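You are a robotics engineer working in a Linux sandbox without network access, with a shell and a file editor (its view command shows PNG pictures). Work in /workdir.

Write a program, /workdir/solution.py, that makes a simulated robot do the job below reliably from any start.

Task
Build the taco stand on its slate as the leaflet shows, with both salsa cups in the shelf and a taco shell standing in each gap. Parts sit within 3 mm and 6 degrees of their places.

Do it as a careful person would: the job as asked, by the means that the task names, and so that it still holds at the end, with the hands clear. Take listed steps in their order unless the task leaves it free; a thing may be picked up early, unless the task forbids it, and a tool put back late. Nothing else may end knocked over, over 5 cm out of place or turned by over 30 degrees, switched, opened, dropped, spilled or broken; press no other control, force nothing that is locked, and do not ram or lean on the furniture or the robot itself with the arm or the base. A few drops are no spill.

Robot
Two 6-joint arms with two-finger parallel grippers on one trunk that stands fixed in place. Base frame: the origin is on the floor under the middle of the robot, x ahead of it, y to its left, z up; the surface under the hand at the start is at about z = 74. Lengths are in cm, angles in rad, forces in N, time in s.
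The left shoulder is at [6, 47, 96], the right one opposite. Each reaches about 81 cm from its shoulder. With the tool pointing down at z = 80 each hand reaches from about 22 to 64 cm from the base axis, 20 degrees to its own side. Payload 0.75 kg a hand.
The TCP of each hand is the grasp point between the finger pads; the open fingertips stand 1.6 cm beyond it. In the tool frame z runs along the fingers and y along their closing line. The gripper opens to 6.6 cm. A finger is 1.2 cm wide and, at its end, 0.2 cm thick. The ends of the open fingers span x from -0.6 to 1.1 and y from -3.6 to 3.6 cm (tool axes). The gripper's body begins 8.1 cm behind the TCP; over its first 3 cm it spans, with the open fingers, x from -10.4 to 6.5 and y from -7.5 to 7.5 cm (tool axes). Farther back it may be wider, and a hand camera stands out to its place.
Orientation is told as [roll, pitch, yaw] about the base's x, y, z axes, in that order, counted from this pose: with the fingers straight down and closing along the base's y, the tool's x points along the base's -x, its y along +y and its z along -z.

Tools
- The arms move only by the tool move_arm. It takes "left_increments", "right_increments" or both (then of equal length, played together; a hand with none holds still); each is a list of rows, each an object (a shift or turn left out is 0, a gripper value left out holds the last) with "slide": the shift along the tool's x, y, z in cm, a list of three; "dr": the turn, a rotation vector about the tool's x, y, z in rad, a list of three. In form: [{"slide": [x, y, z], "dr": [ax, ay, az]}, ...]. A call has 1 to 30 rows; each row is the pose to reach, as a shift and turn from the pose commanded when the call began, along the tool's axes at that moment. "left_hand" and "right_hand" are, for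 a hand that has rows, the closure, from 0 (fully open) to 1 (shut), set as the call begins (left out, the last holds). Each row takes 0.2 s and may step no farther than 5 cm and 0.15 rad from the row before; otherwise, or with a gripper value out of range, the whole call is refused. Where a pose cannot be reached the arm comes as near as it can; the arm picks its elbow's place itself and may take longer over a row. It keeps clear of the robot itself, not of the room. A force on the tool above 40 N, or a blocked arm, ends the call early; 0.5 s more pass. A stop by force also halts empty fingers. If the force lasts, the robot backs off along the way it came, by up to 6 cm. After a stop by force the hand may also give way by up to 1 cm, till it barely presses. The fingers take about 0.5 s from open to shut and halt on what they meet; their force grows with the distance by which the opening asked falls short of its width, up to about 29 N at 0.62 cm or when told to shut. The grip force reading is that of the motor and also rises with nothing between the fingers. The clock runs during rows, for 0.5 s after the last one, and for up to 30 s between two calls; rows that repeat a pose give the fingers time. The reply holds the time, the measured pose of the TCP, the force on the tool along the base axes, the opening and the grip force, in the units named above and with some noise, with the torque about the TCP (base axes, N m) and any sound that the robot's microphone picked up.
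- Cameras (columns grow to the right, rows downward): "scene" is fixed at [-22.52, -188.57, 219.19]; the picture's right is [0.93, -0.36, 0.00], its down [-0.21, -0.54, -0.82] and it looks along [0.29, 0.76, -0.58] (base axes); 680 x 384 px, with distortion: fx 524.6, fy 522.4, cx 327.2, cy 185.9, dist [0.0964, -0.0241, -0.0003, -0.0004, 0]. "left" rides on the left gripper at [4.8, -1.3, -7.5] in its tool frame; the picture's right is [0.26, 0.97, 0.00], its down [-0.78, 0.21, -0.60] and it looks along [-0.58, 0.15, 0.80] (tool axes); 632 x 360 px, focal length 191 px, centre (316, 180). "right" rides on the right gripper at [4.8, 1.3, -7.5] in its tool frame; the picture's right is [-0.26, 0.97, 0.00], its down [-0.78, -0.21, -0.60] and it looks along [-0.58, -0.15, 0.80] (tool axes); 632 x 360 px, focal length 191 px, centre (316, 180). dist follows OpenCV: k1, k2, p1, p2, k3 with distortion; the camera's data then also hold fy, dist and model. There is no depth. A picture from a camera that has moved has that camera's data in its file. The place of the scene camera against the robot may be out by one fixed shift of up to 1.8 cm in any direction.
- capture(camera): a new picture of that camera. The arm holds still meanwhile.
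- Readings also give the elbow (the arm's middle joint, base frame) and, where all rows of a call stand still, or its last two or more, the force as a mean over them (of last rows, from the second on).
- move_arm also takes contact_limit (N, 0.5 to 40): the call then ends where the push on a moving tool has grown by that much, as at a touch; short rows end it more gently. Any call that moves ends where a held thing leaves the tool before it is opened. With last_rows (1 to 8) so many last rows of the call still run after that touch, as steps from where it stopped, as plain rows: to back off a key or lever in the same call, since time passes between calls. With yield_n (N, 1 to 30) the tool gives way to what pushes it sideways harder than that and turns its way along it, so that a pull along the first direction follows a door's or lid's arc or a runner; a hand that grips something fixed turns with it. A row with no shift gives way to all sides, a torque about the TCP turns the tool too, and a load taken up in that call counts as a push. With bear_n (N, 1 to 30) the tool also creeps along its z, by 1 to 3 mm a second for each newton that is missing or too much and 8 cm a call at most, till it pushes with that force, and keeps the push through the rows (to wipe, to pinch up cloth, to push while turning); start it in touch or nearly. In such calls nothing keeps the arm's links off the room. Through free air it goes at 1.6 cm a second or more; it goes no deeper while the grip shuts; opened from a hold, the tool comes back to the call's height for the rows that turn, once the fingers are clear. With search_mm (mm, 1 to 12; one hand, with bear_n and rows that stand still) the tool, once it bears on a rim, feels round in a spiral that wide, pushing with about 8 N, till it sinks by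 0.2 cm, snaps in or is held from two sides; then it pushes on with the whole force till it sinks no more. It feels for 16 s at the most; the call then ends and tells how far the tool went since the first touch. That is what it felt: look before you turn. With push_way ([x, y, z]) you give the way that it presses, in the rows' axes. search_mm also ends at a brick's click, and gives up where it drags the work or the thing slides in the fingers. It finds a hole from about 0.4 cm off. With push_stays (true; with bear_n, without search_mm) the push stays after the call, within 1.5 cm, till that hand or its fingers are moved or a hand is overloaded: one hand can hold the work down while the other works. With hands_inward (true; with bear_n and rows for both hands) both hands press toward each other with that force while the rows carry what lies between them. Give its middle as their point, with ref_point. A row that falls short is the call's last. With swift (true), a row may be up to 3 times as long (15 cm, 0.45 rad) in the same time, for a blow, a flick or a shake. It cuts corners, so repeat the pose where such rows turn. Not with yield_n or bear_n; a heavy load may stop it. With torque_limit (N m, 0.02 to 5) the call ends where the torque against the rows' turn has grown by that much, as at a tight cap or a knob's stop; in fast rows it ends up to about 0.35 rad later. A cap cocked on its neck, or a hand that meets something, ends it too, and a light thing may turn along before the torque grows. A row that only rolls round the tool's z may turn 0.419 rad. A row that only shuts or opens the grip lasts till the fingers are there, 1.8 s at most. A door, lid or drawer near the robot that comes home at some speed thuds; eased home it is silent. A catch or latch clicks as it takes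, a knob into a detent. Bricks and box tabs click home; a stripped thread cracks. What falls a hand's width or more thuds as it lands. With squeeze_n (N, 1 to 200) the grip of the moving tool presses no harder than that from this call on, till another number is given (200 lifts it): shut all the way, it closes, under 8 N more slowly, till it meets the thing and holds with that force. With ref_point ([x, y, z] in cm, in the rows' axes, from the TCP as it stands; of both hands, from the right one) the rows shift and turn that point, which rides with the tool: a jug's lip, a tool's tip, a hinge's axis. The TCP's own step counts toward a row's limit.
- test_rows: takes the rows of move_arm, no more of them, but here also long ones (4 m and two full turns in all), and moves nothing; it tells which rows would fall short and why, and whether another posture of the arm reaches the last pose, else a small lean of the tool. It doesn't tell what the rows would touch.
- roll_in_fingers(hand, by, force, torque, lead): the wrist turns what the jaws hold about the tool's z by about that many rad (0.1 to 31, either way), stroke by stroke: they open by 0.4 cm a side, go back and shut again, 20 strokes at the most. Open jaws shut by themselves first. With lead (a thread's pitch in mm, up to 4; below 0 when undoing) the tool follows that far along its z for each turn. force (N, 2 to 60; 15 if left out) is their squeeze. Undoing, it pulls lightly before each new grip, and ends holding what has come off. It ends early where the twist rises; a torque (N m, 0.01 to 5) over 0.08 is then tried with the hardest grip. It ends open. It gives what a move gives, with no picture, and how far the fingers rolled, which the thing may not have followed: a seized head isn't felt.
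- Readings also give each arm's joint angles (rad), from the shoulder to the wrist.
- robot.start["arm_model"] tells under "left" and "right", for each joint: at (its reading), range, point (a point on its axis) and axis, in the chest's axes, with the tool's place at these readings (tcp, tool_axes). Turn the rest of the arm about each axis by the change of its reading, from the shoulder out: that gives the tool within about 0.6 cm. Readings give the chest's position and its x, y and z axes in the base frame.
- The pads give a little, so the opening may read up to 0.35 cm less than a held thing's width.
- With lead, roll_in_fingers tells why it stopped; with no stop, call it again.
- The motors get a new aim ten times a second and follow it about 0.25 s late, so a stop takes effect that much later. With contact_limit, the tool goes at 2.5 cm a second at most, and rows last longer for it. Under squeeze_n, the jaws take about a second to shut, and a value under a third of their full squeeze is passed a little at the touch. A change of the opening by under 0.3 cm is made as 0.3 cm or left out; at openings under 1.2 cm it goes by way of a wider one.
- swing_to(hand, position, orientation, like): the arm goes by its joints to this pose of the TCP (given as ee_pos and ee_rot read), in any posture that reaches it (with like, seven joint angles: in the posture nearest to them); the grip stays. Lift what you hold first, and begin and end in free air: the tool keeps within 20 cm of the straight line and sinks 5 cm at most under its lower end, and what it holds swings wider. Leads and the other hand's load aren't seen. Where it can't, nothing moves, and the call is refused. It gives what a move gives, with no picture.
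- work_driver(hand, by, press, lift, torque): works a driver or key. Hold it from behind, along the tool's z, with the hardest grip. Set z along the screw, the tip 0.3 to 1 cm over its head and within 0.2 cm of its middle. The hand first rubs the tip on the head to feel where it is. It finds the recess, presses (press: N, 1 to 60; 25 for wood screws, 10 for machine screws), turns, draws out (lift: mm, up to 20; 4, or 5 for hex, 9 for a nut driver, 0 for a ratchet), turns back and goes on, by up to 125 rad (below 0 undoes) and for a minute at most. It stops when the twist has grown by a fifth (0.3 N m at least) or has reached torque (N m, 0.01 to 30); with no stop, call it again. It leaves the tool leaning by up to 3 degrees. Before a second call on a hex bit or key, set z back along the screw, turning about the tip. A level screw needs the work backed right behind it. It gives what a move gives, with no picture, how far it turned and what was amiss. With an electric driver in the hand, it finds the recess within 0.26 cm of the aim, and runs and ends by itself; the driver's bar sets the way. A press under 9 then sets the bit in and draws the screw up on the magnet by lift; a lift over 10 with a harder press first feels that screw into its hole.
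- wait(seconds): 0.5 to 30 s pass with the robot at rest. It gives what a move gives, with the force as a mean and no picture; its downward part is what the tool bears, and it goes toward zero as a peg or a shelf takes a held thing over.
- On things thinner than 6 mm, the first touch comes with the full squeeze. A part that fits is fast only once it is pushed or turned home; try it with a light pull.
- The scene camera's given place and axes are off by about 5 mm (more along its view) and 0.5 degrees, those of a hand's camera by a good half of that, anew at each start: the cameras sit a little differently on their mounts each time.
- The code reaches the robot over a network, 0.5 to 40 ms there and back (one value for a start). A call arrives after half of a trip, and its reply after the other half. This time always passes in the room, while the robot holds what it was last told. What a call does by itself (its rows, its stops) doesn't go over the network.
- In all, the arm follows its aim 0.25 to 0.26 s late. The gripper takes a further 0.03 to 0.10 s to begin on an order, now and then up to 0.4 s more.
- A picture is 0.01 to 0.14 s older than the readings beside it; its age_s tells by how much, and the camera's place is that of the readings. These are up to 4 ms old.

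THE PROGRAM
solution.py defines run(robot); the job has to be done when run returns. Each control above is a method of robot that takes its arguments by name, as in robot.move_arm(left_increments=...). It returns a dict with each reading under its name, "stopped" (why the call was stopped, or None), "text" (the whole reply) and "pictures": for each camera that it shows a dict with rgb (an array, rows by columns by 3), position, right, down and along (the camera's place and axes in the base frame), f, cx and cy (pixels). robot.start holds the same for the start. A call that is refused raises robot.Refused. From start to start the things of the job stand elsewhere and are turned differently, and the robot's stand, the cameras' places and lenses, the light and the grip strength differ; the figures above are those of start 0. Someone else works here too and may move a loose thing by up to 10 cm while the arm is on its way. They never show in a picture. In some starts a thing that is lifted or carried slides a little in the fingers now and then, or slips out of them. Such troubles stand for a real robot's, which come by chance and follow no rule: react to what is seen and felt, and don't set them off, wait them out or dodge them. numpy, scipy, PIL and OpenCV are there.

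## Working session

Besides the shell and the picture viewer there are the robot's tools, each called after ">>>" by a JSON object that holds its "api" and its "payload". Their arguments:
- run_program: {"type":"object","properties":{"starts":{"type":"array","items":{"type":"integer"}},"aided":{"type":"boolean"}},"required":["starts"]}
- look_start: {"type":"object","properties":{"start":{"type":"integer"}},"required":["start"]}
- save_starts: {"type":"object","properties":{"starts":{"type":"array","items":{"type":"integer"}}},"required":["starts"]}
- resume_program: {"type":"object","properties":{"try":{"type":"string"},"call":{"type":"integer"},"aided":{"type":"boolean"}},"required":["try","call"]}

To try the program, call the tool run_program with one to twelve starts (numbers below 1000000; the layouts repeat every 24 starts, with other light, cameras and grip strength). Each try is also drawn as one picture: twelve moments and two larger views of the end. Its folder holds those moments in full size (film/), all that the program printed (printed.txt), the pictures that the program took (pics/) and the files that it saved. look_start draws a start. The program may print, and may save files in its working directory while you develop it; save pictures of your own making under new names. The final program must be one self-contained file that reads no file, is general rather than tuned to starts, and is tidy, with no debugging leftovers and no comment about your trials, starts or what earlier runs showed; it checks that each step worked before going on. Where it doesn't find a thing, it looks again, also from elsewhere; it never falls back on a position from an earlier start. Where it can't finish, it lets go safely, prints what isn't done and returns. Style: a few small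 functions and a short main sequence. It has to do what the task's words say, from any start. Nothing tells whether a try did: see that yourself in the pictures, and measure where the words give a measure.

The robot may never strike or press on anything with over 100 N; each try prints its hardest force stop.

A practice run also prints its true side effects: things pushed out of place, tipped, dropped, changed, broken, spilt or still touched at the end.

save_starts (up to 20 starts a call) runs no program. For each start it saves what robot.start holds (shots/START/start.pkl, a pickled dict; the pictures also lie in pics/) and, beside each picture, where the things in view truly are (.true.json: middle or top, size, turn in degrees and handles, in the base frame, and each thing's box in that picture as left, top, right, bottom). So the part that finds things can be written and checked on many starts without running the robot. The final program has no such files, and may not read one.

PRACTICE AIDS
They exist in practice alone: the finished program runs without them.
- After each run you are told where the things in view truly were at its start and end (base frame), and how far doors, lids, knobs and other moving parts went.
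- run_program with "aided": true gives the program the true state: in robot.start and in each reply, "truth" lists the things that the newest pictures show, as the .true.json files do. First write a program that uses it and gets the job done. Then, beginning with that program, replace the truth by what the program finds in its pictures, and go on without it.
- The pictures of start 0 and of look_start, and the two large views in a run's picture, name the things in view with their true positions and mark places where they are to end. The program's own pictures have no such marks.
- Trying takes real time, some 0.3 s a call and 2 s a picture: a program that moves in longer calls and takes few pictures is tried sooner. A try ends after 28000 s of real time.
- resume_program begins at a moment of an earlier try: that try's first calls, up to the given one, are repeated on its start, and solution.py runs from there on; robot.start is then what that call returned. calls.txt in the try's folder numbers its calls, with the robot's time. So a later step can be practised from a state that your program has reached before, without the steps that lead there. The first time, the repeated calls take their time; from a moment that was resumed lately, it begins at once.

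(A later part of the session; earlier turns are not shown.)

```bash
cd /workdir && ls -la runs/022_start122 | head; grep -h REVIEW runs/01[89]*/notes.txt runs/022*/notes.txt | awk '{print $12,$13,$14}' | tr '\n' ';'; echo; sed -n '/PLAN shelf/,/PLAN shell/p' runs/022_start154/notes.txt | grep -v " look " | cut -c1-170; cat fin.py
```

```text
total 8312
drwxr-xr-x   4 agent agent    4096 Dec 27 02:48 .
drwxr-xr-x 109 agent agent    4096 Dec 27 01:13 ..
-rw-r--r--   1 agent agent   34299 Jan  1  1970 calls.txt
drwxr-xr-x   2 agent agent    4096 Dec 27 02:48 film
-rw-r--r--   1 agent agent 1450383 Jan  1  1970 film.png
-rw-r--r--   1 agent agent 6600614 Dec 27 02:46 log.pkl
-rw-r--r--   1 agent agent   30556 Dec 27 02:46 notes.txt
drwxr-xr-x   2 agent agent   36864 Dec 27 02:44 pics
-rw-r--r--   1 agent agent     679 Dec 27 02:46 printed.txt
s0.02/0.03 c0.09/0.08 c0.11/0.08;s0.08/0.04 c0.24/0.12 c0.12/0.08;s0.11/0.10 c0.11/0.01 c0.25/0.14;s0.19/0.11 c0.14/0.06 c0.31/0.23;s0.09/0.04 c0.15/0.10 c0.20/0.12;s0.11/0.05 c0.09/0.11 c0.06/0.07;s0.09/0.07 c0.29/0.23 c0.09/0.09;s0.10/0.02 c0.38/0.26 c0.08/0.14;s0.14/0.09 c0.11/0.19 c0.10/0.08;s0.14/0.03 c0.30/0.11 c0.18/0.08;s0.07/0.08 c0.13/0.10 c0.18/0.09;s0.12/0.08 c0.09/0.03 c0.13/0.06;s0.01/0.05 c0.05/0.10 c0.04/0.05;s0.00/0.07 c0.11/0.05 c0.16/0.17;s0.09/0.03 c0.23/0.18 c0.12/0.07;s0.17/0.07 c0.24/0.13 c0.12/0.07;s0.19/0.06 c0.30/0.11 c0.18/0.11;s0.11/0.02 c0.14/0.07 c0.15/0.06;s0.09/0.02 c0.25/0.19 c0.13/0.06;s0.10/0.06 c0.15/0.10 c0.10/0.06;s0.00/0.03 c0.24/0.14 c0.13/0.06;s0.11/0.06 c0.05/0.08 c0.06/0.06;s0.19/0.06 c0.15/0.10 c0.13/0.09;s0.00/0.05 c0.04/0.05 c0.22/0.08;s0.18/0.04 c0.15/0.05 c0.12/0.04;s0.19/0.08 c0.21/0.09 c0.31/0.17;
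[267 455s] PLAN shelf [37.81 31.15 75.56] left 1.0 tilt 29 w 5.6 right 1.0 tilt 41 w 5.6 meet
[276 474s] shut shelf left off [0.15 0.06 0.1 ] [-0.06 0.14 -0.13] width 5.49 F [0.1 0.6 0.3]
[289 499s] shut shelf right off [0.07 -0.14 0.03] [0.24 -0.14 -0.15] width 5.49 F [-1.5 -1.7 0.3]
[299 524s] off [0.15 0.1 4.59] [-0.2 -0.27 0.41] TRUE [0.02 0.08 4.5 ] err [0.13 0.02 0.09] tilt 0
[302 527s] off [0.1 0.1 1.41] [-0.26 -0.05 0.52] TRUE [0.02 0.08 1.4 ] err [0.07 0.02 0.01] tilt 0
[303 528s] press [0. 0. 0.76] w 0.00 [0.14 -0.01 0.83] [-0.1 -0.44 0.2 ] F [-0.2 0.3 0.8]
[304 530s] press [-0.07 0. 0.18] w 0.00 [0.03 -0.1 0.24] [-0.39 -0.24 0.09] F [-0.9 -2.6 1.3]
[305 531s] press [-0.09 0.05 -0.25] w 0.00 [0.09 0.11 0.07] [-0.18 -0.28 0.11] F [-2.6 -5.4 3.4]
[308 532s] off [0.08 0. 0.01] [0.22 0.04 0.11] TRUE [0.02 0.08 0.1 ] err [0.06 -0.08 -0.09] tilt 0
[312 535s] SET shelf [0.06 0.01 0.02] [0.25 0.28 0.03] TRUE [-0.08 0.09 -0. ] err [0.14 -0.08 0.02] tilt 0
[314 543s] DONE shelf
[314 543s] PLAN cup [37.16 -29.14 76.55] right 0.2 tilt 30 w 4.2 right 0.9 tilt 30 w 4.2
[322 561s] shut cup right off [-0.14 0. 0.04] [-0.05 -0.15 -0.19] width 3.98 F [0.5 0.4 0.3]
[325 565s] INJECT cup right [38.87 -28.02 83.99]
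[327 570s] TROUBLE injected drop
[365 634s] shows divider [(0.41, 89), (0.45, 83), (0.26, 83)]
[365 634s] shows rail rack [(0.53, 210), (0.03, 158), (0.56, 106)]
[365 634s] shows divider rack [(0.32, 284), (0.19, 211), (0.13, 179)]
[365 634s] seek cup ('79 0.45', array([39.41, -27.01, 76.55]), array([-0., 0., 1.]))
[365 634s] STOCK missing [] open 6 (0.9, 'shell')
[365 634s] PLAN cup [39.19 -27.01 76.53] right 0.2 tilt 30 w 4.2 right 0.9 tilt 30 w 4.2
[374 664s] shut cup right off [-0.01 0.16 -0.03] [-0.33 -0.22 -0.08] width 3.98 F [0. -0.3 -0.3]
[381 681s] off [0.38 0.04 6.98] [-1.04 -1.28 0.4 ] TRUE [0.39 0.13 6.96] err [-0.07 -0.04 0.02] tilt 1
[384 684s] off [0.07 0. 4.04] [0.38 -0.05 -0.21] TRUE [0.13 0.03 4.06] err [-0.07 -0.04 -0.02] tilt 1
[385 686s] press [0. 0. 2.83] w 0.00 [0.1 0.07 2.89] [0.32 -0.23 0.11] F [1.1 0.5 1.6]
[386 687s] press [-0.05 -0.04 2.03] w 0.00 [0.02 0.06 2.04] [0.46 -0.1 0.09] F [0.4 1. 2.2]
[387 688s] press [-0.06 -0.06 1.39] w 0.00 [-0. 0.07 1.37] [0.36 0.08 0.17] F [0.7 0.1 0.5]
[388 689s] press [-0.06 -0.1 0.72] w 0.00 [-0.01 0.04 0.64] [0.47 0.14 0.18] F [0.6 0.3 1.8]
[389 690s] press [-0.05 -0.12 0.3 ] w 0.00 [-0. 0.03 0.29] [0.52 0.06 0.23] F [0.6 0.6 0.6]
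[392 691s] off [0.05 0.14 0.25] [1.52 0.54 -0.27] TRUE [0.17 0.12 0.26] err [-0.09 -0.05 -0.01] tilt 1
[393 692s] centre [-0.05 -0.14 -0. ] -> [0.1 0.16 0.3 ] [1.58 0.46 -0.16]
[394 694s] centre [-0.1 -0.16 -0. ] -> [0.02 0.11 0.35] [1.58 0.46 -0.16]
[395 695s] centre [-0.02 -0.11 -0.13] -> [0.07 -0.16 0.42] [0.86 0.35 -0.28]
[396 697s] centre [-0.07 0.16 -0.2 ] -> [0.05 0.12 0.17] [1.33 0.32 -0.32]
[397 698s] centre [-0.05 -0.12 0. ] -> [0.08 0.12 0.2 ] [1.24 0.28 -0.15]
[398 699s] centre [-0.08 -0.12 0. ] -> [0.07 0.1 0.22] [1.24 0.28 -0.15]
[400 699s] off [0.07 0.09 0.21] [1.28 0.35 -0.12] TRUE [0.17 0.12 0.16] err [-0.09 -0.08 0.05] tilt 1
[401 701s] centre [-0.07 -0.09 0. ] -> [-0.01 0.09 0.2 ] [1.41 0.36 -0.16]
[402 702s] centre [0.01 -0.09 0. ] -> [0. 0.05 0.24] [1.3 0.3 -0.21]
[406 706s] SET cup [0.07 0.01 0. ] [-0.11 0.11 -0.12] TRUE [0.17 0.12 -0.04] err [-0.09 -0.11 0.04] tilt 0
[408 711s] DONE cup
[408 711s] PLAN cup [39.56 -38.6 76.54] right 0.0 tilt 0 w 4.2 right 0.7 tilt 0 w 4.2
[416 728s] shut cup right off [0.01 0.11 0.11] [-0.16 -0.11 -0.12] width 4.0 F [0.8 0.3 0. ]
[422 742s] off [0.23 0.07 7.34] [0.55 0.04 -0.03] TRUE [0.13 0.08 7.36] err [0.11 -0.04 -0.02] tilt 1
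[425 745s] off [0.02 0.02 3.95] [-0.33 0.03 -0.05] TRUE [-0.08 0.01 3.96] err [0.1 0.02 -0.01] tilt 1
[426 747s] press [0. 0. 2.76] w 0.00 [0.14 -0.01 2.58] [-0.08 -0.17 0.12] F [1.7 2. 1.2]
[427 748s] press [-0.07 0. 1.81] w 0.00 [0.07 0.12 1.91] [0.2 -0.17 0.03] F [0.7 1.2 1.7]
[428 749s] press [-0.1 -0.06 1.26] w 0.00 [0.02 0.05 1.42] [0.19 -0.18 0.05] F [1.1 0.8 1. ]
[429 750s] press [-0.11 -0.08 0.77] w 0.00 [-0.02 0.03 0.85] [0.13 -0.18 0.06] F [0.3 1.1 0.7]
[430 752s] press [-0.1 -0.1 0.3] w 0.00 [-0.04 0.04 0.36] [0.12 -0.18 0.07] F [0.7 1.2 1.1]
[433 752s] off [0.15 0.08 0.43] [0.15 -2.21 0.08] TRUE [-0.15 0.07 0.46] err [0.21 0. -0.03] tilt 1
[434 754s] centre [-0.15 -0.08 -0.21] -> [0.15 0.13 0.37] [0.32 -2.22 0.09]
[435 756s] centre [-0.15 -0.13 -0.15] -> [0.15 0.05 0.29] [0.27 -2.22 0.09]
[436 757s] centre [-0.15 -0.05 -0. ] -> [0.14 0.06 0.31] [0.32 -2.22 0.09]
[437 758s] centre [-0.14 -0.06 -0. ] -> [0.13 0.06 0.32] [0.32 -2.22 0.09]
[438 760s] centre [-0.13 -0.06 -0. ] -> [0.04 0.07 0.32] [0.32 -2.21 0.09]
[439 761s] centre [-0.04 -0.07 -0. ] -> [0.03 0.07 0.33] [0.32 -2.22 0.09]
[441 761s] off [0.04 0.09 0.38] [0.31 -2.16 0.19] TRUE [-0.29 0.07 0.36] err [0.24 0.01 0.02] tilt 1
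[442 762s] centre [-0.04 -0.09 -0.16] -> [0.06 0.03 0.25] [0.3 -2.16 0.09]
[443 764s] centre [-0.06 -0.03 -0. ] -> [0.06 -0.04 0.27] [0.13 -2.16 0.2 ]
[444 765s] centre [-0.06 0.04 -0. ] -> [0.02 0.03 0.37] [0.19 -2.17 0.2 ]
[445 766s] centre [-0.02 -0.03 -0.15] -> [0.08 0.05 0.29] [0.3 -2.39 0.09]
[446 768s] centre [-0.08 -0.05 -0. ] -> [-0.01 0.04 0.3 ] [0.41 -2.55 -0.02]
[450 771s] SET cup [-0.08 0.06 0.03] [0.08 -0.26 -0.13] TRUE [-0.29 0.07 -0.04] err [0.2 -0.02 0.07] tilt 0
[452 776s] DONE cup
[452 776s] PLAN shell [40.76 -17.24 77.11] right 0.6 tilt 42 w 0.2 left 1.4 tilt 30 w 0.2 meet
"""true final offsets in the slate frame (x along, y across), with the slate's yaw refined"""
from lib import *
import pickle,sys,glob
np.set_printoptions(precision=2,suppress=True,linewidth=220,floatmode='fixed',sign=' ')
KIND={'slate base':'slate','slotted rail':'rail','green divider':'divider','red cup shelf':'shelf','salsa cup':'cup','taco shell':'shell'}
def final(d):
    L=pickle.load(open(d+'/log.pkl','rb')); seen=[]
    for n,kw,r in L[::-1]:
        for t in r.get('truth') or []:
            if t['name'] in KIND and not any(s['name']==t['name'] and norm(np.subtract(s['centre'],t['centre']))<1.5 for s in seen): seen.append(t)
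    S=[t for t in seen if t['name']=='slate base'][0]; best=None
    for dy in np.linspace(-.5,.5,21):
        P=shift(*S['centre'][:2],74)@turn('z',(S['yaw']+dy)*DEG); P=P@turn('z',np.pi*(P[1,0]>0)); E=[]
        for seat in SEATS:
            mid=apply(seat.local,SHAPES[seat.kind].middle); E.append(min((apply(inverse(P),np.array(t['centre']))-mid for t in seen if KIND[t['name']]==seat.kind),key=norm))
        E=np.array(E); c=np.var(E[2:8,1])+(dy/10)**2*.3
        if best is None or c<best[0]: best=(c,E,P)
    return best[1:]
if __name__=='__main__':
    A=[]
    for d in sys.argv[1:]:
        E,P=final(d); E[norm(E)>1]=np.nan; A.append(E)
        print(d[-7:],'x',(E[:,0]*100).round().astype(int).clip(-99,99),'y',(E[:,1]*100).round().astype(int).clip(-99,99),'max %.2f'%np.nanmax(norm(E[:,:2])))
    A=np.array(A)
    for k in(0,1,2): print('mean',np.nanmean(A[...,k],0)); print('std ',np.nanstd(A[...,k],0))
```

```bash
cd /workdir && export OMP_NUM_THREADS=1; D=$(grep -l "REVIEW" runs/019*/notes.txt runs/022*/notes.txt | xargs -n1 dirname); python fin.py $D 2>&1 | cut -c1-190; grep -E " (INJECT|seek|PLAN|TROUBLE|DONE|shut|DRAG|dragged|SOUND) " runs/022_start122/notes.txt | cut -c1-175 | sed -n '/INJECT cup/,$p' | grep -v "cup None"| head -34
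```

```text
tart123 x [ -9 -11 -11 -14  -5  -8 -11 -11  -4  -8   3   1  10  -4] y [ 5 -2  6  3  7  3 -1  4  0  7  2  8 12  0] max 0.16
tart124 x [-3  3  0  0  0  0  0  0  3 -2  0  0  0  0] y [-10 -10  -8 -11  -5  -9 -12  -5  -7  -3  -5   2 -12 -15] max 0.15
tart125 x [ -1   1   0   0   0   0   0   0 -11  -9   0 -10 -10   0] y [ 0  0  7 -2 -1  0  1  3  1 15 -3 -2 10 11] max 0.17
tart127 x [ 3 -3  0  0  0  0  0  0  7 -7 10  0  0  0] y [  0   0  -2  -9  -5  -1  -8  -5 -17  -3  -5  -2  12   5] max 0.19
tart129 x [-1  1  4 -4 -2  0  2 -4 14 -4  5  7 -1  0] y [ 1 -1 -2  1  5  0  4 -7 -5  3  0  4  7 12] max 0.15
tart130 x [-10 -10  -1  -1  -1   0   0  -9   3 -12 -11  -1 -10   1] y [  1   0  -4  -4  -4  -4  -4  -7 -19   5  -4  -4  -4   6] max 0.19
tart133 x [-4  2 -6  0 -5  0 -4 -8  0 -8  8  3 -2 -8] y [  2   8   3   5   4   5   5   4  10  10   1   0   0   9] max 0.12
tart126 x [-4 -6 -1  3 -1  2 -5  4  6 -8 -3 -9  6  0] y [ -4   2   3   8   0   5   8  -1 -17  12  -1   2  -1   2] max 0.18
tart128 x [  3  -3  -7  -2  -5 -10  -3   5  -4   4  -5   1  -2   4] y [ 4 -4 -4  4 -1  5  2  0  4 -6  5  2 -2  5] max 0.11
tart131 x [ 9  1 10 10 10 10 10  0 18 -8  0  0 10 10] y [ 0  0  4  6 -2  0  2  5 -7 -3 15  7 19 11] max 0.22
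tart146 x [ -7 -11  -3  -4  -7  -8  -9  -9   2  -2   1   2  -9  -1] y [ 5  8  5  7  0  2  5  6  1 -3  0 13 17 17] max 0.19
tart147 x [ -9 -11 -11  -4  -5  -8  -9 -13   5  -8  -9  -8 -11  -3] y [ 5 -2  5  0  7  3 10 -5 -1  8 -7  9  6 11] max 0.14
tart149 x [  0   0   0   0   0   0   0   0  -1 -19  10 -10 -10   0] y [ 0  0 -2 -1 -1  0 -9  2  0 -6  8  9 10  1] max 0.20
tart152 x [ -7  -5  -9  -2  -5 -10  -3  -6  -4  -7  -5  -8   7  -6] y [ 2  6  6  4 -1  5  2  8  4  3  5  1 10  4] max 0.12
tart154 x [-10 -10 -11 -11 -11 -20   1  -9 -15 -24  -2 -11 -20   0] y [  1   0   0  -2  -3   6   4 -10 -11  -7 -11  -2  -3  -5] max 0.25
mean [-0.03 -0.04 -0.03 -0.02 -0.02 -0.03 -0.02 -0.04  0.01 -0.08  0.00 -0.03 -0.03 -0.00]
std  [ 0.05  0.05  0.06  0.05  0.04  0.07  0.05  0.06  0.08  0.06  0.06  0.06  0.09  0.04]
mean [ 0.01  0.00  0.01  0.01  0.00  0.01  0.01 -0.00 -0.04  0.02 -0.00  0.03  0.05  0.05]
std  [ 0.04  0.04  0.04  0.05  0.04  0.04  0.06  0.05  0.08  0.07  0.06  0.05  0.08  0.08]
mean [ 0.00  0.00  0.00  0.00  0.00  0.00  0.00 -0.00 -0.04 -0.04  0.02  0.02  0.02  0.02]
std  [ 0.00  0.00  0.00  0.00  0.00  0.00  0.00  0.00  0.00  0.00  0.00  0.00  0.00  0.00]
[621 1134s] INJECT cup right [49.31 -31.79 83.35]
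[623 1140s] TROUBLE injected drop
[709 1336s] seek cup ('12 0.47', array([54.05, -19.09, 75.89]), array([0.08, 0.99, 0.13]))
[709 1336s] TROUBLE no way to hold the cup reaches its place
[744 1420s] seek cup ('47 0.55', array([44.28, -13.74, 75.89]), array([-0.36, 0.93, 0.13]))
[744 1420s] PLAN cup [44.19 -13.76 75.89] right 2.2 tilt 52 w 4.2 right 1.3 tilt 52 w 4.2
[753 1468s] shut cup right off [-0.01 -0.07 -0.1 ] [0.13 -0.16 0.18] width 0.0 F [-0.3 0.1 0. ]
[753 1468s] TROUBLE the jaws did not shut on the cup
[792 1534s] seek cup ('18 0.37', array([43.43, -13.94, 75.76]), array([-0.38, 0.92, 0.09]))
[792 1534s] DRAG cup right [43.7 -13.97 75.29] [-3. -5.2 0. ]
[794 1568s] TROUBLE the cup is not where it was
[855 1704s] seek cup ('44 0.39', array([46.8 , -13.83, 79.11]), array([-0.15, 0.78, -0.61]))
[855 1704s] PLAN cup [45.4 -14.32 79.42] right 2.2 tilt 173 w 3.8 left 1.0 tilt 80 w 3.8 meet right 1.6 tilt 30 w 4.2 meet
[858 1741s] TROUBLE the cup is not where it was
[944 1946s] PLAN cup [31.4 -30.8 76.54] right 0.4 tilt 30 w 4.2 right 1.6 tilt 30 w 4.2
[952 1990s] shut cup right off [-0.05 0.05 -0.05] [-0.16 -0.15 0.1 ] width 4.1 F [0.1 0.3 0.3]
[993 2041s] DONE cup
[993 2041s] TROUBLE a cup is not to be found
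[1078 2244s] seek cup ('101 0.37', array([50.94, -19.83, 76.85]), array([-0.01, 0. , 1. ]))
[1078 2244s] PLAN cup [51.41 -19.85 77.64] right 1.9 tilt 51 w 4.2 right 1.0 tilt 51 w 4.2
[1080 2279s] TROUBLE the cup is not where it was
[1164 2475s] TROUBLE a cup is not to be found
[1199 2561s] seek cup ('30 0.55', array([43.37, -9.77, 77.48]), array([-0.34, 0.93, 0.13]))
[1199 2561s] PLAN cup [43.22 -9.94 77.48] right 1.0 tilt 62 w 4.2 right 1.2 tilt 62 w 4.2
[1201 2595s] TROUBLE the cup is not where it was
[1262 2730s] seek cup ('44 0.36', array([46.62, -12.97, 79.19]), array([-0.12, 0.68, -0.72]))
[1262 2730s] DRAG cup right [46.31 -13.23 78.86] [-5.64 -2.05 0. ]
[1264 2764s] TROUBLE the cup is not where it was
[1349 2964s] TROUBLE a cup is not to be found
[1409 3124s] seek cup ('15 0.45', array([43.06, -8.69, 75.89]), array([-0.48, 0.87, 0.13]))
[1409 3124s] PLAN cup [43.05 -8.5 75.89] right 4.4 tilt 51 w 4.2 right 1.7 tilt 51 w 4.2
[1417 3167s] TROUBLE the cup is not where it was
[1504 3372s] seek cup ('42 0.40', array([46.01, -12.43, 79.46]), array([-0.12, 0.64, -0.76]))
[1504 3372s] DRAG cup right [46.35 -12.7 79.04] [-5.64 -2.05 0. ]
```

```bash
cd /workdir; ls; wc -l src/*; cat final.sh dev.sh
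```

```text
__pycache__
armlib.py
ba14.pkl
bias.py
build.sh
cams14.pkl
cmds.py
col.py
cupdata.py
cupfit.py
cupfit2.py
cupshow.py
deck.py
dev.sh
devlog.py
dims.py
drops.py
errm.py
exp1.py
exp2.py
fake.py
fd.py
fin.py
final.sh
fing.py
fing2.py
fit1.py
fit2.py
fo.py
inject.py
kin.py
lag.py
lib.py
logs.py
mk.sh
mont.py
near.py
ov.py
pics
play.py
rel.py
rel2.py
rp.py
rpl.py
runs
shots
show.py
solution.py
src
st.py
start0
sub.py
sv.py
t1.py
t10.py
t11.py
t12.py
t13.py
t14.py
t15.py
t16.py
t17.py
t18.py
t19.py
t2.py
t20.py
t3.py
t4.py
t5.py
t6.py
t7.py
t8.py
t9.py
tb.sh
tl.sh
tmp
tour.py
tour14.pkl
truth.py
un.py
vis0.py
wr.py
  202 src/a_geometry.py
  171 src/b_models.py
  120 src/c_world.py
  237 src/d_vision.py
  218 src/e_hand.py
  286 src/f_find.py
  218 src/g_plan.py
   44 src/h_seats.py
  310 src/i_skills.py
  159 src/z_main.py
 1965 total
#!/bin/bash
# the final build: no development lines
cd /workdir; cat src/[a-z]_*.py | grep -v '# dev$' > solution.py; python -m py_compile solution.py && grep -n "note(\|dev_\|VERBOSE\|LIMIT" solution.py; wc -l solution.py
#!/bin/bash
# development build
cd /workdir; cat src/[a-z]_*.py > lib.py; echo -e "\nLIMIT=14\ndef note(*a): pass\ndef dev_views(v): pass\ndef dev_true(f): return ''\ndef dev_check(w): return ''\ndef dev_review(w): pass" >> lib.py
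cat src/[a-z]_*.py devlog.py $1 > solution.py; python -m py_compile solution.py
```

```bash
cd /workdir; cat src/a_geometry* src/b_models* src/c_world*
```

```text
"""Builds the taco stand: rails, dividers, shelf, salsa cups and taco shells.

The hand cameras are matched against models of the parts. One Kalman filter holds the places
of the parts and the errors of both arms, so every picture refines both. Each part is picked,
passed to the other hand where the reach asks for it, lined up under both cameras, set in,
and checked. Lengths are in cm, angles in rad, poses are 4 x 4 matrices.
"""
from collections import defaultdict, namedtuple
from itertools import chain, islice, product

import cv2
import numpy as np
from scipy.spatial import ConvexHull, cKDTree
from scipy.spatial.transform import Rotation

DEG = np.pi / 180
EYE = np.eye(4)
VERBOSE = False  # dev


class Trouble(Exception):
    """A step did not work out."""


# ---------------------------------------------------------------- poses

def shift(x=0.0, y=0.0, z=0.0):
    T = np.eye(4)
    T[:3, 3] = x, y, z
    return T


def turn(axis, angle):
    i, j = {"x": (1, 2), "y": (2, 0), "z": (0, 1)}[axis]
    T = EYE + np.zeros(np.shape(angle) + (1, 1))
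    T[..., i, i] = T[..., j, j] = np.cos(angle)
    T[..., j, i] = np.sin(angle)
    T[..., i, j] = -T[..., j, i]
    return T


def pose_of(axes, point):
    T = shift(*point)
    T[:3, :3] = Rotation.from_matrix(axes).as_matrix()
    return T


def inverse(T):
    out = np.eye(4)
    out[:3, :3] = T[:3, :3].T
    out[:3, 3] = -T[:3, :3].T @ T[:3, 3]
    return out


def apply(T, points):
    return points @ T[:3, :3].T + T[:3, 3]


def from_twist(twist):
    T = shift(*twist[:3])
    T[:3, :3] = cv2.Rodrigues(np.array(twist[3:], float))[0]
    return T


def to_twist(T):
    return np.r_[T[:3, 3], Rotation.from_matrix(T[:3, :3]).as_rotvec()]


def adjoint(T):
    """Takes a twist in the frame T to the frame in which T is given."""
    A = np.zeros((6, 6))
    A[:3, :3] = A[3:, 3:] = T[:3, :3]
    A[:3, 3:] = np.cross(T[:3, 3], T[:3, :3].T).T
    return A


def blend(A, B, share):
    return A @ from_twist(share * to_twist(inverse(A) @ B))


def norm(vectors):
    return np.linalg.norm(vectors, axis=-1)


def unit(vectors):
    return vectors / (norm(vectors)[..., None] + 1e-12)


def angle_between(A, B):
    return norm(to_twist(inverse(A) @ B)[3:])


def distance_between(A, B):
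    return norm(A[:3, 3] - B[:3, 3])


def spread(x, y, z, about_x, about_y, about_z):
    """A pose covariance from standard deviations in cm and degrees."""
    return np.diag(np.square([x, y, z, about_x * DEG, about_y * DEG, about_z * DEG]))


# ---------------------------------------------------------------- solids

class Prism:
    """An outline with holes, drawn out along z. Its paint is the brightness of top and side faces,
    then red and blue against green, all as logarithms of the ratio to the table."""

    def __init__(self, loops, low, high, paint, frame=EYE):
        self.loops = [np.array(loop, float) for loop in loops]
        self.paint, self.frame = np.array(paint), frame
        self.low = np.r_[self.loops[0].min(0) - 1e-3, low]
        self.high = np.r_[self.loops[0].max(0) + 1e-3, high]
        self.corners = np.concatenate(self.loops)
        self.sides = np.concatenate([np.roll(loop, -1, 0) - loop for loop in self.loops])
        self.normals = unit(np.c_[self.sides[:, 1], -self.sides[:, 0], np.zeros(len(self.sides))])

    def edges(self):
        """Rows of: both ends of an edge and the normals of its two faces."""
        count = len(self.corners)
        before = np.concatenate([np.roll(n, 1, 0) for n in np.split(self.normals, np.cumsum(list(map(len, self.loops)))[:-1])])
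        a0, b0, a1, b1 = (apply(self.frame, np.c_[xy, np.full(count, z)])
                          for z in (self.low[2], self.high[2]) for xy in (self.corners, self.corners + self.sides))
        side, before, up = (n @ self.frame[:3, :3].T for n in (self.normals, before, np.tile([0, 0, 1.0], (count, 1))))
        return np.concatenate([np.stack(e, 1) for e in ((a0, b0, side, -up), (a1, b1, side, up), (a0, a1, side, before))])

    def points(self, step):
        """Points on the edges and the flat faces."""
        lines = [np.linspace(a, b, int(norm(b - a) / step) + 2)[:-1] for a, b in self.edges()[:, :2]]
        grid = np.array(list(product(*(np.arange(a + step, b, 1.5 * step) for a, b in zip(self.low[:2], self.high[:2])))))
        inside = [p for p in grid if sum(cv2.pointPolygonTest(loop.astype(np.float32), tuple(p), False) > 0
                                         for loop in self.loops) == 1]
        faces = [apply(self.frame, np.array([[*p, z] for p in inside]).reshape(-1, 3)) for z in (self.low[2], self.high[2])]
        return np.concatenate(lines + faces)

    def hit(self, T, origin, rays):
        """Which rays meet the prism, how far away, and how much the face there looks upward."""
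        T = T @ self.frame
        start, rays = apply(inverse(T), origin), rays @ T[:3, :3] + 1e-10
        t0, t1 = (self.low - start) / rays, (self.high - start) / rays
        enter, leave = np.minimum(t0, t1).max(1).clip(0), np.maximum(t0, t1).min(1)
        index = np.flatnonzero(enter < leave)
        if not len(index):
            return index, enter[index], enter[index]
        rays, enter, offset = rays[index], enter[index], self.corners - start[:2]
        across = rays[:, :1] * self.sides[:, 1] - rays[:, 1:2] * self.sides[:, 0] + 1e-14
        t = (offset[:, 0] * self.sides[:, 1] - offset[:, 1] * self.sides[:, 0]) / across
        along = (offset[:, 0] * rays[:, 1:2] - offset[:, 1] * rays[:, :1]) / across
        crossed = (along >= 0) & (along < 1) & (t > enter[:, None])
        on_cap = crossed.sum(1) % 2 == 1
        t = np.where(crossed, t, np.inf)
        distance = np.where(on_cap, enter, t.min(1))
        upward = np.where(on_cap, -np.sign(rays[:, 2]) * T[2, 2], (self.normals @ T[2, :3])[t.argmin(1)])
        met = distance <= leave[index]
        return index[met], distance[met], upward[met]


class Hull:
    """The convex hull of some corners."""

    def __init__(self, corners):
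        self.corners = np.array(corners, float)
        hull = ConvexHull(self.corners)
        self.planes = np.unique(hull.equations.round(6), axis=0)
        pairs = np.unique(np.sort(hull.simplices[:, [0, 1, 1, 2, 0, 2]].reshape(-1, 2)), axis=0)
        self.points = np.concatenate([np.linspace(a, b, int(norm(b - a)) + 2) for a, b in self.corners[pairs]])

    def distance(self, points):
        return (points @ self.planes[:, :3].T + self.planes[:, 3]).max(1)

    def entry(self, T, origin, rays, margin):
        """How far each ray goes till it meets the hull, grown by the margin."""
        height = self.planes[:, :3] @ apply(inverse(T), origin) + self.planes[:, 3] - margin
        slope = rays @ T[:3, :3] @ self.planes[:, :3].T + 1e-10
        t = -height / slope
        enter, leave = np.where(slope < 0, t, 0).max(1), np.where(slope > 0, t, np.inf).min(1)
        return np.where(enter < leave, enter, np.inf)


def rectangle(half_x, half_y, x=0.0, y=0.0):
    return np.array([[-1, -1], [1, -1], [1, 1], [-1, 1]]) * [half_x, half_y] + [x, y]


def circle(radius, x=0.0):
    angle = np.arange(24) * 15 * DEG
    return np.c_[x + radius * np.cos(angle), radius * np.sin(angle)]


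def arch(half_width, foot, top, power=2.0):
    angle = np.linspace(0, np.pi, 25)
    x, z = np.sign(np.cos(angle)) * abs(np.cos(angle)) ** (2 / power), abs(np.sin(angle)) ** (2 / power)
    return list(zip(half_width * x, foot + (top - foot) * z))


def notch(x, half_width, mouth, depth, chamfer):
    """A chamfered slot in an outline: cut upward and run through to the right, or downward and to the left."""
    way = np.sign(depth)
    half = [(half_width + chamfer, mouth), (half_width, mouth + way * chamfer), (half_width, mouth + depth)]
    return [(x - way * w, z) for w, z in half] + [(x + way * w, z) for w, z in half[::-1]]


def box(xs, ys, zs):
    return list(product(xs, ys, zs))


# ---------------------------------------------------------------- the parts
# Each has its origin in the middle of its foot and x along its length.

TABLE_Z = 74.0
SLATE_TOP, GROOVE_DEPTH, GROOVE_Y = 1.6, 0.8, 2.2
RAIL_TOP, TAB_X, TAB_TOP = 3.4, 10.8, 4.2
SLOTS = -12.8 + 4.6 * np.arange(5)
SLOT_DEPTH = 1.3
HOLE_X = 5.32
SHELL_FOOT, SHELL_HEIGHT, SHELL_LEAN = 0.91, 6.14, 0.126
UPRIGHT = turn("x", 90 * DEG)
WOOD = (-0.7, -1.2, 0.17, -0.25)


def slate_solids():
    grooves = [rectangle(14.1, 0.45, y=y)[::-1] for y in (-GROOVE_Y, GROOVE_Y)]
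    return [Prism([rectangle(16, 8.5)] + grooves, 0, SLATE_TOP, (-0.39, -1.4, -0.06, 0.15)),
            Prism([rectangle(15, 4)], 0.1, SLATE_TOP - GROOVE_DEPTH, (-1.5, -1.5, -0.06, 0.15))]


def rail_solids():
    tab = [(TAB_X + 1.2, RAIL_TOP), (TAB_X + 1.2, TAB_TOP - 0.2), (TAB_X + 1.0, TAB_TOP),
           (TAB_X - 1.0, TAB_TOP), (TAB_X - 1.2, TAB_TOP - 0.2), (TAB_X - 1.2, RAIL_TOP)]
    slots = [p for x in SLOTS[::-1] for p in notch(x, 0.35, RAIL_TOP, -SLOT_DEPTH, 0.2)]
    outline = [(-14, 0.2), (-13.8, 0), (13.8, 0), (14, 0.2), (14, RAIL_TOP)] + tab + slots + [(-14, RAIL_TOP)]
    return [Prism([outline], -0.4, 0.4, (-0.17, -0.85, 0.22, -0.3), UPRIGHT)]


def divider_solids():
    notches = [p for x in (-GROOVE_Y, GROOVE_Y) for p in notch(x, 0.46, 0, SLOT_DEPTH, 0.22)]
    outline = [(-5.6, 0)] + notches + [(5.6, 0)] + arch(5.6, 1.2, 6.8)
    return [Prism([outline], -0.3, 0.3, (-0.5, -1.0, -0.55, -0.32), UPRIGHT)]


def shelf_solids():
    holes = [loop[::-1] for s in (-1, 1) for loop in (rectangle(0.48, 1.26, s * GROOVE_Y), circle(2.1, s * HOLE_X))]
    return [Prism([rectangle(8, 2.8)] + holes, 0, 0.8, (-0.92, -1.5, 0.88, 0.03))]


def cup_solids():
    """Stacked rings. The inside gets darker toward the floor."""
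    def ring(outer, inner, low, high, paint):
        return Prism([circle(outer), circle(inner)[::-1]], low, high, paint)
    white = (0, 0, -0.03, 0.04)
    solids = [ring(2.06, 1.82, 4.98, 5.08, (0.1, 0, -0.04, 0.08)), Prism([circle(1.385)], 0, 0.1, white),
              Prism([circle(1.375)], 0.1, 0.33, (-1.3, -1.3, -0.04, 0.08))]
    for k in range(6):
        radius, low, shade = 1.6 + 0.106 * k, 0.83 * k, 0.12 * (k - 5)
        solids += [ring(radius, radius - 0.21, low, low + 0.83, white),
                   ring(radius - 0.21, radius - 0.26 if k else 1.385, low, low + 0.83, (shade, shade, -0.04, 0.08))]
    return solids


def shell_solids():
    paint = (-0.3, -0.68, 0.2, -0.55)
    wall = [(-6.38, 0), (6.38, 0)] + arch(6.38, 1.3, SHELL_HEIGHT / np.cos(SHELL_LEAN), 1.76)
    stand = shift(y=-SHELL_FOOT) @ turn("x", 90 * DEG + SHELL_LEAN)
    return [Prism([wall], -0.18, 0, paint, turn("z", angle) @ stand) for angle in (0, np.pi)] + [
        Prism([rectangle(6.38, SHELL_FOOT - 0.1)], 0, 0.18, (-0.68, -0.68, 0.2, -0.55))]


def rack_solids(half_x, half_y, bar_x):
    return [Prism([rectangle(half_x, half_y)], 0, 0.6, WOOD)] + [
        Prism([rectangle(0.5, half_y, x)], 0.6, 1.7, WOOD) for x in (-bar_x, bar_x)]


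def rest_solids():
    return [Prism([rectangle(0.58, 3.6, x)], 0, 1.2, (-0.4, -1.0, 0.17, -0.25)) for x in (-1, 1)]


def leaflet_solids():
    return [Prism([rectangle(21, 15.1, y=15.1)], -0.4, 0, (0, 0, -0.05, 0.13), turn("x", 61 * DEG))]


class Shape:
    """A body of several solids. Its rests are the faces that it can lie on, each a normal and a distance from the middle."""

    def __init__(self, solids):
        self.solids = solids
        self.edges = np.concatenate([solid.edges() for solid in solids])
        points = np.concatenate([solid.points(0.5) for solid in solids])
        self.points = points[np.unique((points / 0.35).round(), axis=0, return_index=True)[1]]
        self.corners = np.array(box(*zip(points.min(0), points.max(0))))
        self.middle = self.corners.mean(0)
        self.radius = norm(self.corners[0] - self.middle)
        self.hull = Hull(self.corners)
        self.feet = self.corners[::2] * [0.7, 0.7, 0]
        faces = ConvexHull(points - self.middle).equations * [1, 1, 1, -1]
        self.rests = faces[np.all(faces[:, :3] * faces[:, 3:] @ faces[:, :3].T < faces[:, 3] + 1e-3, 1)]


SHAPES = {kind: Shape(solids) for kind, solids in {
    "slate": slate_solids(), "rail": rail_solids(), "divider": divider_solids(), "shelf": shelf_solids(),
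    "cup": cup_solids(), "shell": shell_solids(), "rail rack": rack_solids(9, 3.7, 7.5),
    "divider rack": rack_solids(5, 9.2, 4.1), "shelf rest": rest_solids(), "leaflet": leaflet_solids()}.items()}

COUNTS = {"rail": 2, "divider": 5, "shelf": 1, "cup": 2, "shell": 4}
STOCK = {"rail rack": ("rail", [shift(0, y, 0.6) for y in (-2.1, 2.1)]),
         "divider rack": ("divider", [shift(0, 3.8 * k, 0.6) for k in range(-2, 3)]),
         "shelf rest": ("shelf", [shift(z=1.2)])}


# ---------------------------------------------------------------- the robot

SHOULDERS = {"left": np.array([6, 47, 96.0]), "right": np.array([6, -47, 96.0])}
ELBOW, FOREARM, WRIST_TO_TCP = (5.955, 0, 30), 30.0, 19.97
UPPER_ARM, UPPER_BEND = np.hypot(ELBOW[0], ELBOW[2]), np.arctan2(ELBOW[0], ELBOW[2])
JOINT_LOW = np.array([-2.9, -1.7, UPPER_BEND + 0.24, -2.9, 0.22, -2.9])
JOINT_HIGH = np.array([2.9, 1.17, 2.9, 2.9, 2.1, 2.9])
JOINT_AXES = (2, 1, 1, 2, 1, 2)
TOOL_DOWN = turn("y", np.pi)
FULL_OPENING = 6.6
FINGER_TIP = np.array([0.33, 0, 1.73])
FINGER_END = box((-0.15, 0.82), (0, 0.24), (1.73,)) + [
    (-2.05, 0.53, -3.6), (1.7, 0.53, -3.6), (-1.7, 2.52, -3.6), (1.9, 2.52, -3.6)]
FINGER = [Hull(FINGER_END), Hull(FINGER_END[4:] + box((-2.6, 2.6), (0.55, 2.55), (-4.8, -5.8)) + box((-1.5, 1.5), (0.55, 2.55), (-8.1,)))]
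PALM = [Hull(box((-2.4, 2.4), (-7.5, 7.5), (-8.1, -12.5))), Hull(box((-10.5, -2), (-2.4, 2.4), (-9.5, -15))),
        Hull(box((2, 6.5), (-2.6, 2.6), (-7.6, -11))), Hull(box((-3, 3), (-3.5, 3.5), (-12.5, -23)))]
FOREARM_HULL = Hull(box((-3.5, 3.5), (-3.5, 3.5), (-3, FOREARM)))
DECK = Hull(box((0, 18), (-70, 70), (75, 83.5)))
MOUNTS = {side: turn("z", way * 14.82 * DEG) @ shift(5, 0, -7.4) @ turn("y", -36.65 * DEG) @ turn("z", 90 * DEG)
          for side, way in (("left", -1), ("right", 1))}
FOCAL, CENTRE, PICTURE = 191.2, np.array([315.5, 179.5]), np.array([632, 360])


def link_frames(side, joints):
    """The frame of each link; the last one is the tool's."""
    steps = [shift(*SHOULDERS[side]), EYE, shift(*ELBOW), shift(z=FOREARM), EYE, shift(z=WRIST_TO_TCP)]
    frames = [EYE]
    for step, axis, angle in zip(steps, JOINT_AXES, joints):
        frames.append(frames[-1] @ step @ turn("xyz"[axis], angle))
    return frames[1:]


def solve_joints(side, tool):
    """The joint angles for one tool pose or many, with a straight arm where it lies too far away."""
    x, y, z = (tool[..., :3, 3] - WRIST_TO_TCP * tool[..., :3, 2] - SHOULDERS[side]).T
    bend = np.arccos(np.clip((x * x + y * y + z * z - UPPER_ARM ** 2 - FOREARM ** 2) / (2 * UPPER_ARM * FOREARM), -1, 1))
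    waist = np.arctan2(y, x)
    lift = (np.arctan2(np.hypot(x, y), z) - UPPER_BEND
            - np.arctan2(FOREARM * np.sin(bend), UPPER_ARM + FOREARM * np.cos(bend)))
    M = turn("y", -lift - bend - UPPER_BEND) @ turn("z", -waist) @ tool
    return np.array([waist, lift, bend + UPPER_BEND, np.arctan2(M[..., 1, 2], M[..., 0, 2]),
                     np.arccos(np.clip(M[..., 2, 2], -1, 1)), np.arctan2(M[..., 2, 1], -M[..., 2, 0])]).T


def joint_lags(side, joints):
    """How far the command runs ahead of each joint: to bear the arm's weight, and to beat friction."""
    links = np.array(link_frames(side, joints))
    at, axes = links[:, :3, 3], links[range(6), :3, JOINT_AXES]
    gripper = at[3] + links[5, :3, :3] @ [-0.6, 0, 8]
    moments = [0.775 * at[2] + 0.375 * at[3] + 0.85 * gripper - 2 * at[1], 0.85 * (gripper - at[3])]
    shoulder, wrist = 0.0981 * np.sum(np.cross(moments, [0, 0, -1]) * axes[[1, 3]], 1)
    return (np.array([0, 0.13 - 0.18 * shoulder, 0, -1.13 * wrist, 0, 0]) * DEG,
            np.array([0.12, 0.56 + 0.08 * shoulder, 0.33, 0.16, 0.14, 0.16]) * DEG)


def finger_frames(opening):
    return [np.diag([1, way, 1, 1.0]) @ shift(y=opening / 2) for way in (1, -1)]


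def gripper_hulls(tool, opening):
    return ([(hull, tool @ frame) for frame in finger_frames(opening) for hull in FINGER]
            + [(hull, tool) for hull in PALM])


def tool_reading(reply, side):
    return shift(*reply[side + "_ee_pos"]) @ pose_of(
        Rotation.from_euler("xyz", reply[side + "_ee_rot"]).as_matrix(), (0, 0, 0)) @ TOOL_DOWN


# ---------------------------------------------------------------- what is known about the room

class Frame:
    """An uncertain pose that rides on a parent frame. It takes six places in the world's covariance."""

    def __init__(self, world, parent, local, doubt):
        self.world, self.block = world, slice(len(world.cov), len(world.cov) + 6)
        world.cov = np.pad(world.cov, (0, 6))
        world.frames.append(self)
        self.reset(parent, local, doubt)

    def reset(self, parent, local, doubt):
        self.parent, self.local = parent, local
        self.world.cov[self.block] = self.world.cov[:, self.block] = 0
        self.loosen(doubt)

    def attach(self, parent, doubt):
        self.reset(parent, (inverse(parent.pose()) if parent else EYE) @ self.pose(), doubt)

    def loosen(self, doubt, axes=None):
        """Adds a doubt, told in the frame's own axes or in these."""
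        A = np.eye(6) if axes is None else adjoint(inverse(self.pose()) @ axes)
        self.world.cov[self.block, self.block] += A @ doubt @ A.T

    def fade(self, keep, doubt):
        self.local = blend(EYE, self.local, keep)
        self.world.cov[self.block] *= keep
        self.world.cov[:, self.block] *= keep
        self.loosen((1 - keep ** 2) * doubt)

    def pose(self):
        return self.parent.pose() @ self.local if self.parent else self.local

    def motions(self):
        return adjoint(self.pose())

    def jacobian(self):
        J = self.parent.jacobian() if self.parent else np.zeros((6, len(self.world.cov)))
        J[:, self.block] = self.motions()
        return J

    def correct(self, step):
        self.local = self.local @ from_twist(step)


class Linkage(Frame):
    """An arm's six joints: what they read, and by how much they truly differ from that."""

    def __init__(self, world, base, side, doubt):
        super().__init__(world, base, EYE, doubt)
        self.side, self.reading, self.offsets = side, np.zeros(6), np.zeros(6)

    def links(self, joints=None):
        joints = self.reading if joints is None else joints
        return [self.parent.pose() @ frame for frame in link_frames(self.side, joints + self.offsets)]

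    def pose(self):
        return self.links()[-1]

    def motions(self):
        links = np.array(self.links())
        axes = links[range(6), :3, JOINT_AXES]
        return np.c_[np.cross(links[:, :3, 3], axes), axes].T

    def correct(self, step):
        self.offsets = self.offsets + step


class Thing(Frame):
    def __init__(self, world, kind, parent, local, doubt):
        super().__init__(world, parent, local, doubt)
        self.kind, self.shape, self.seat = kind, SHAPES[kind], None
        world.things.append(self)

    def body(self):
        return self.shape, self.pose()

    def points(self):
        return apply(self.pose(), self.shape.points)

    def middle(self):
        return apply(self.pose(), self.shape.middle)

    def unsettle(self, doubt):
        """Adds a doubt that is told in the room's axes, about the point under the thing's middle."""
        self.loosen(doubt, shift(*self.middle()[:2], self.points()[:, 2].min()))


class World:
    def __init__(self):
        self.cov, self.frames, self.things, self.hands, self.slate = np.zeros((0, 0)), [], [], [], None
        self.last_known, self.at_work = {}, None

    def all(self, kind):
        return [thing for thing in self.things if thing.kind == kind]

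    def without(self, *things):
        return [thing for thing in self.things if thing not in things]

    def riders(self, support):
        return [thing for thing in self.things if thing.parent is support]

    def forget(self, thing):
        self.things, self.last_known[thing.kind] = self.without(thing), thing.pose()

    def relation(self, frame, other):
        """How the frame moves against the other one with each unknown, and the covariance of that."""
        G = adjoint(inverse(frame.pose())) @ (frame.jacobian() - other.jacobian())
        return G, G @ self.cov @ G.T

    def absorb(self, G, doubt, twist, information):
        """Kalman update with a relation that was found to be off by the twist."""
        cross = self.cov @ G.T
        step = cross @ np.linalg.solve(doubt, twist)
        self.cov -= cross @ np.linalg.solve(np.eye(6) + information @ doubt, information) @ cross.T
        self.cov = (self.cov + self.cov.T) / 2
        for frame in self.frames:
            frame.correct(step[frame.block])
```

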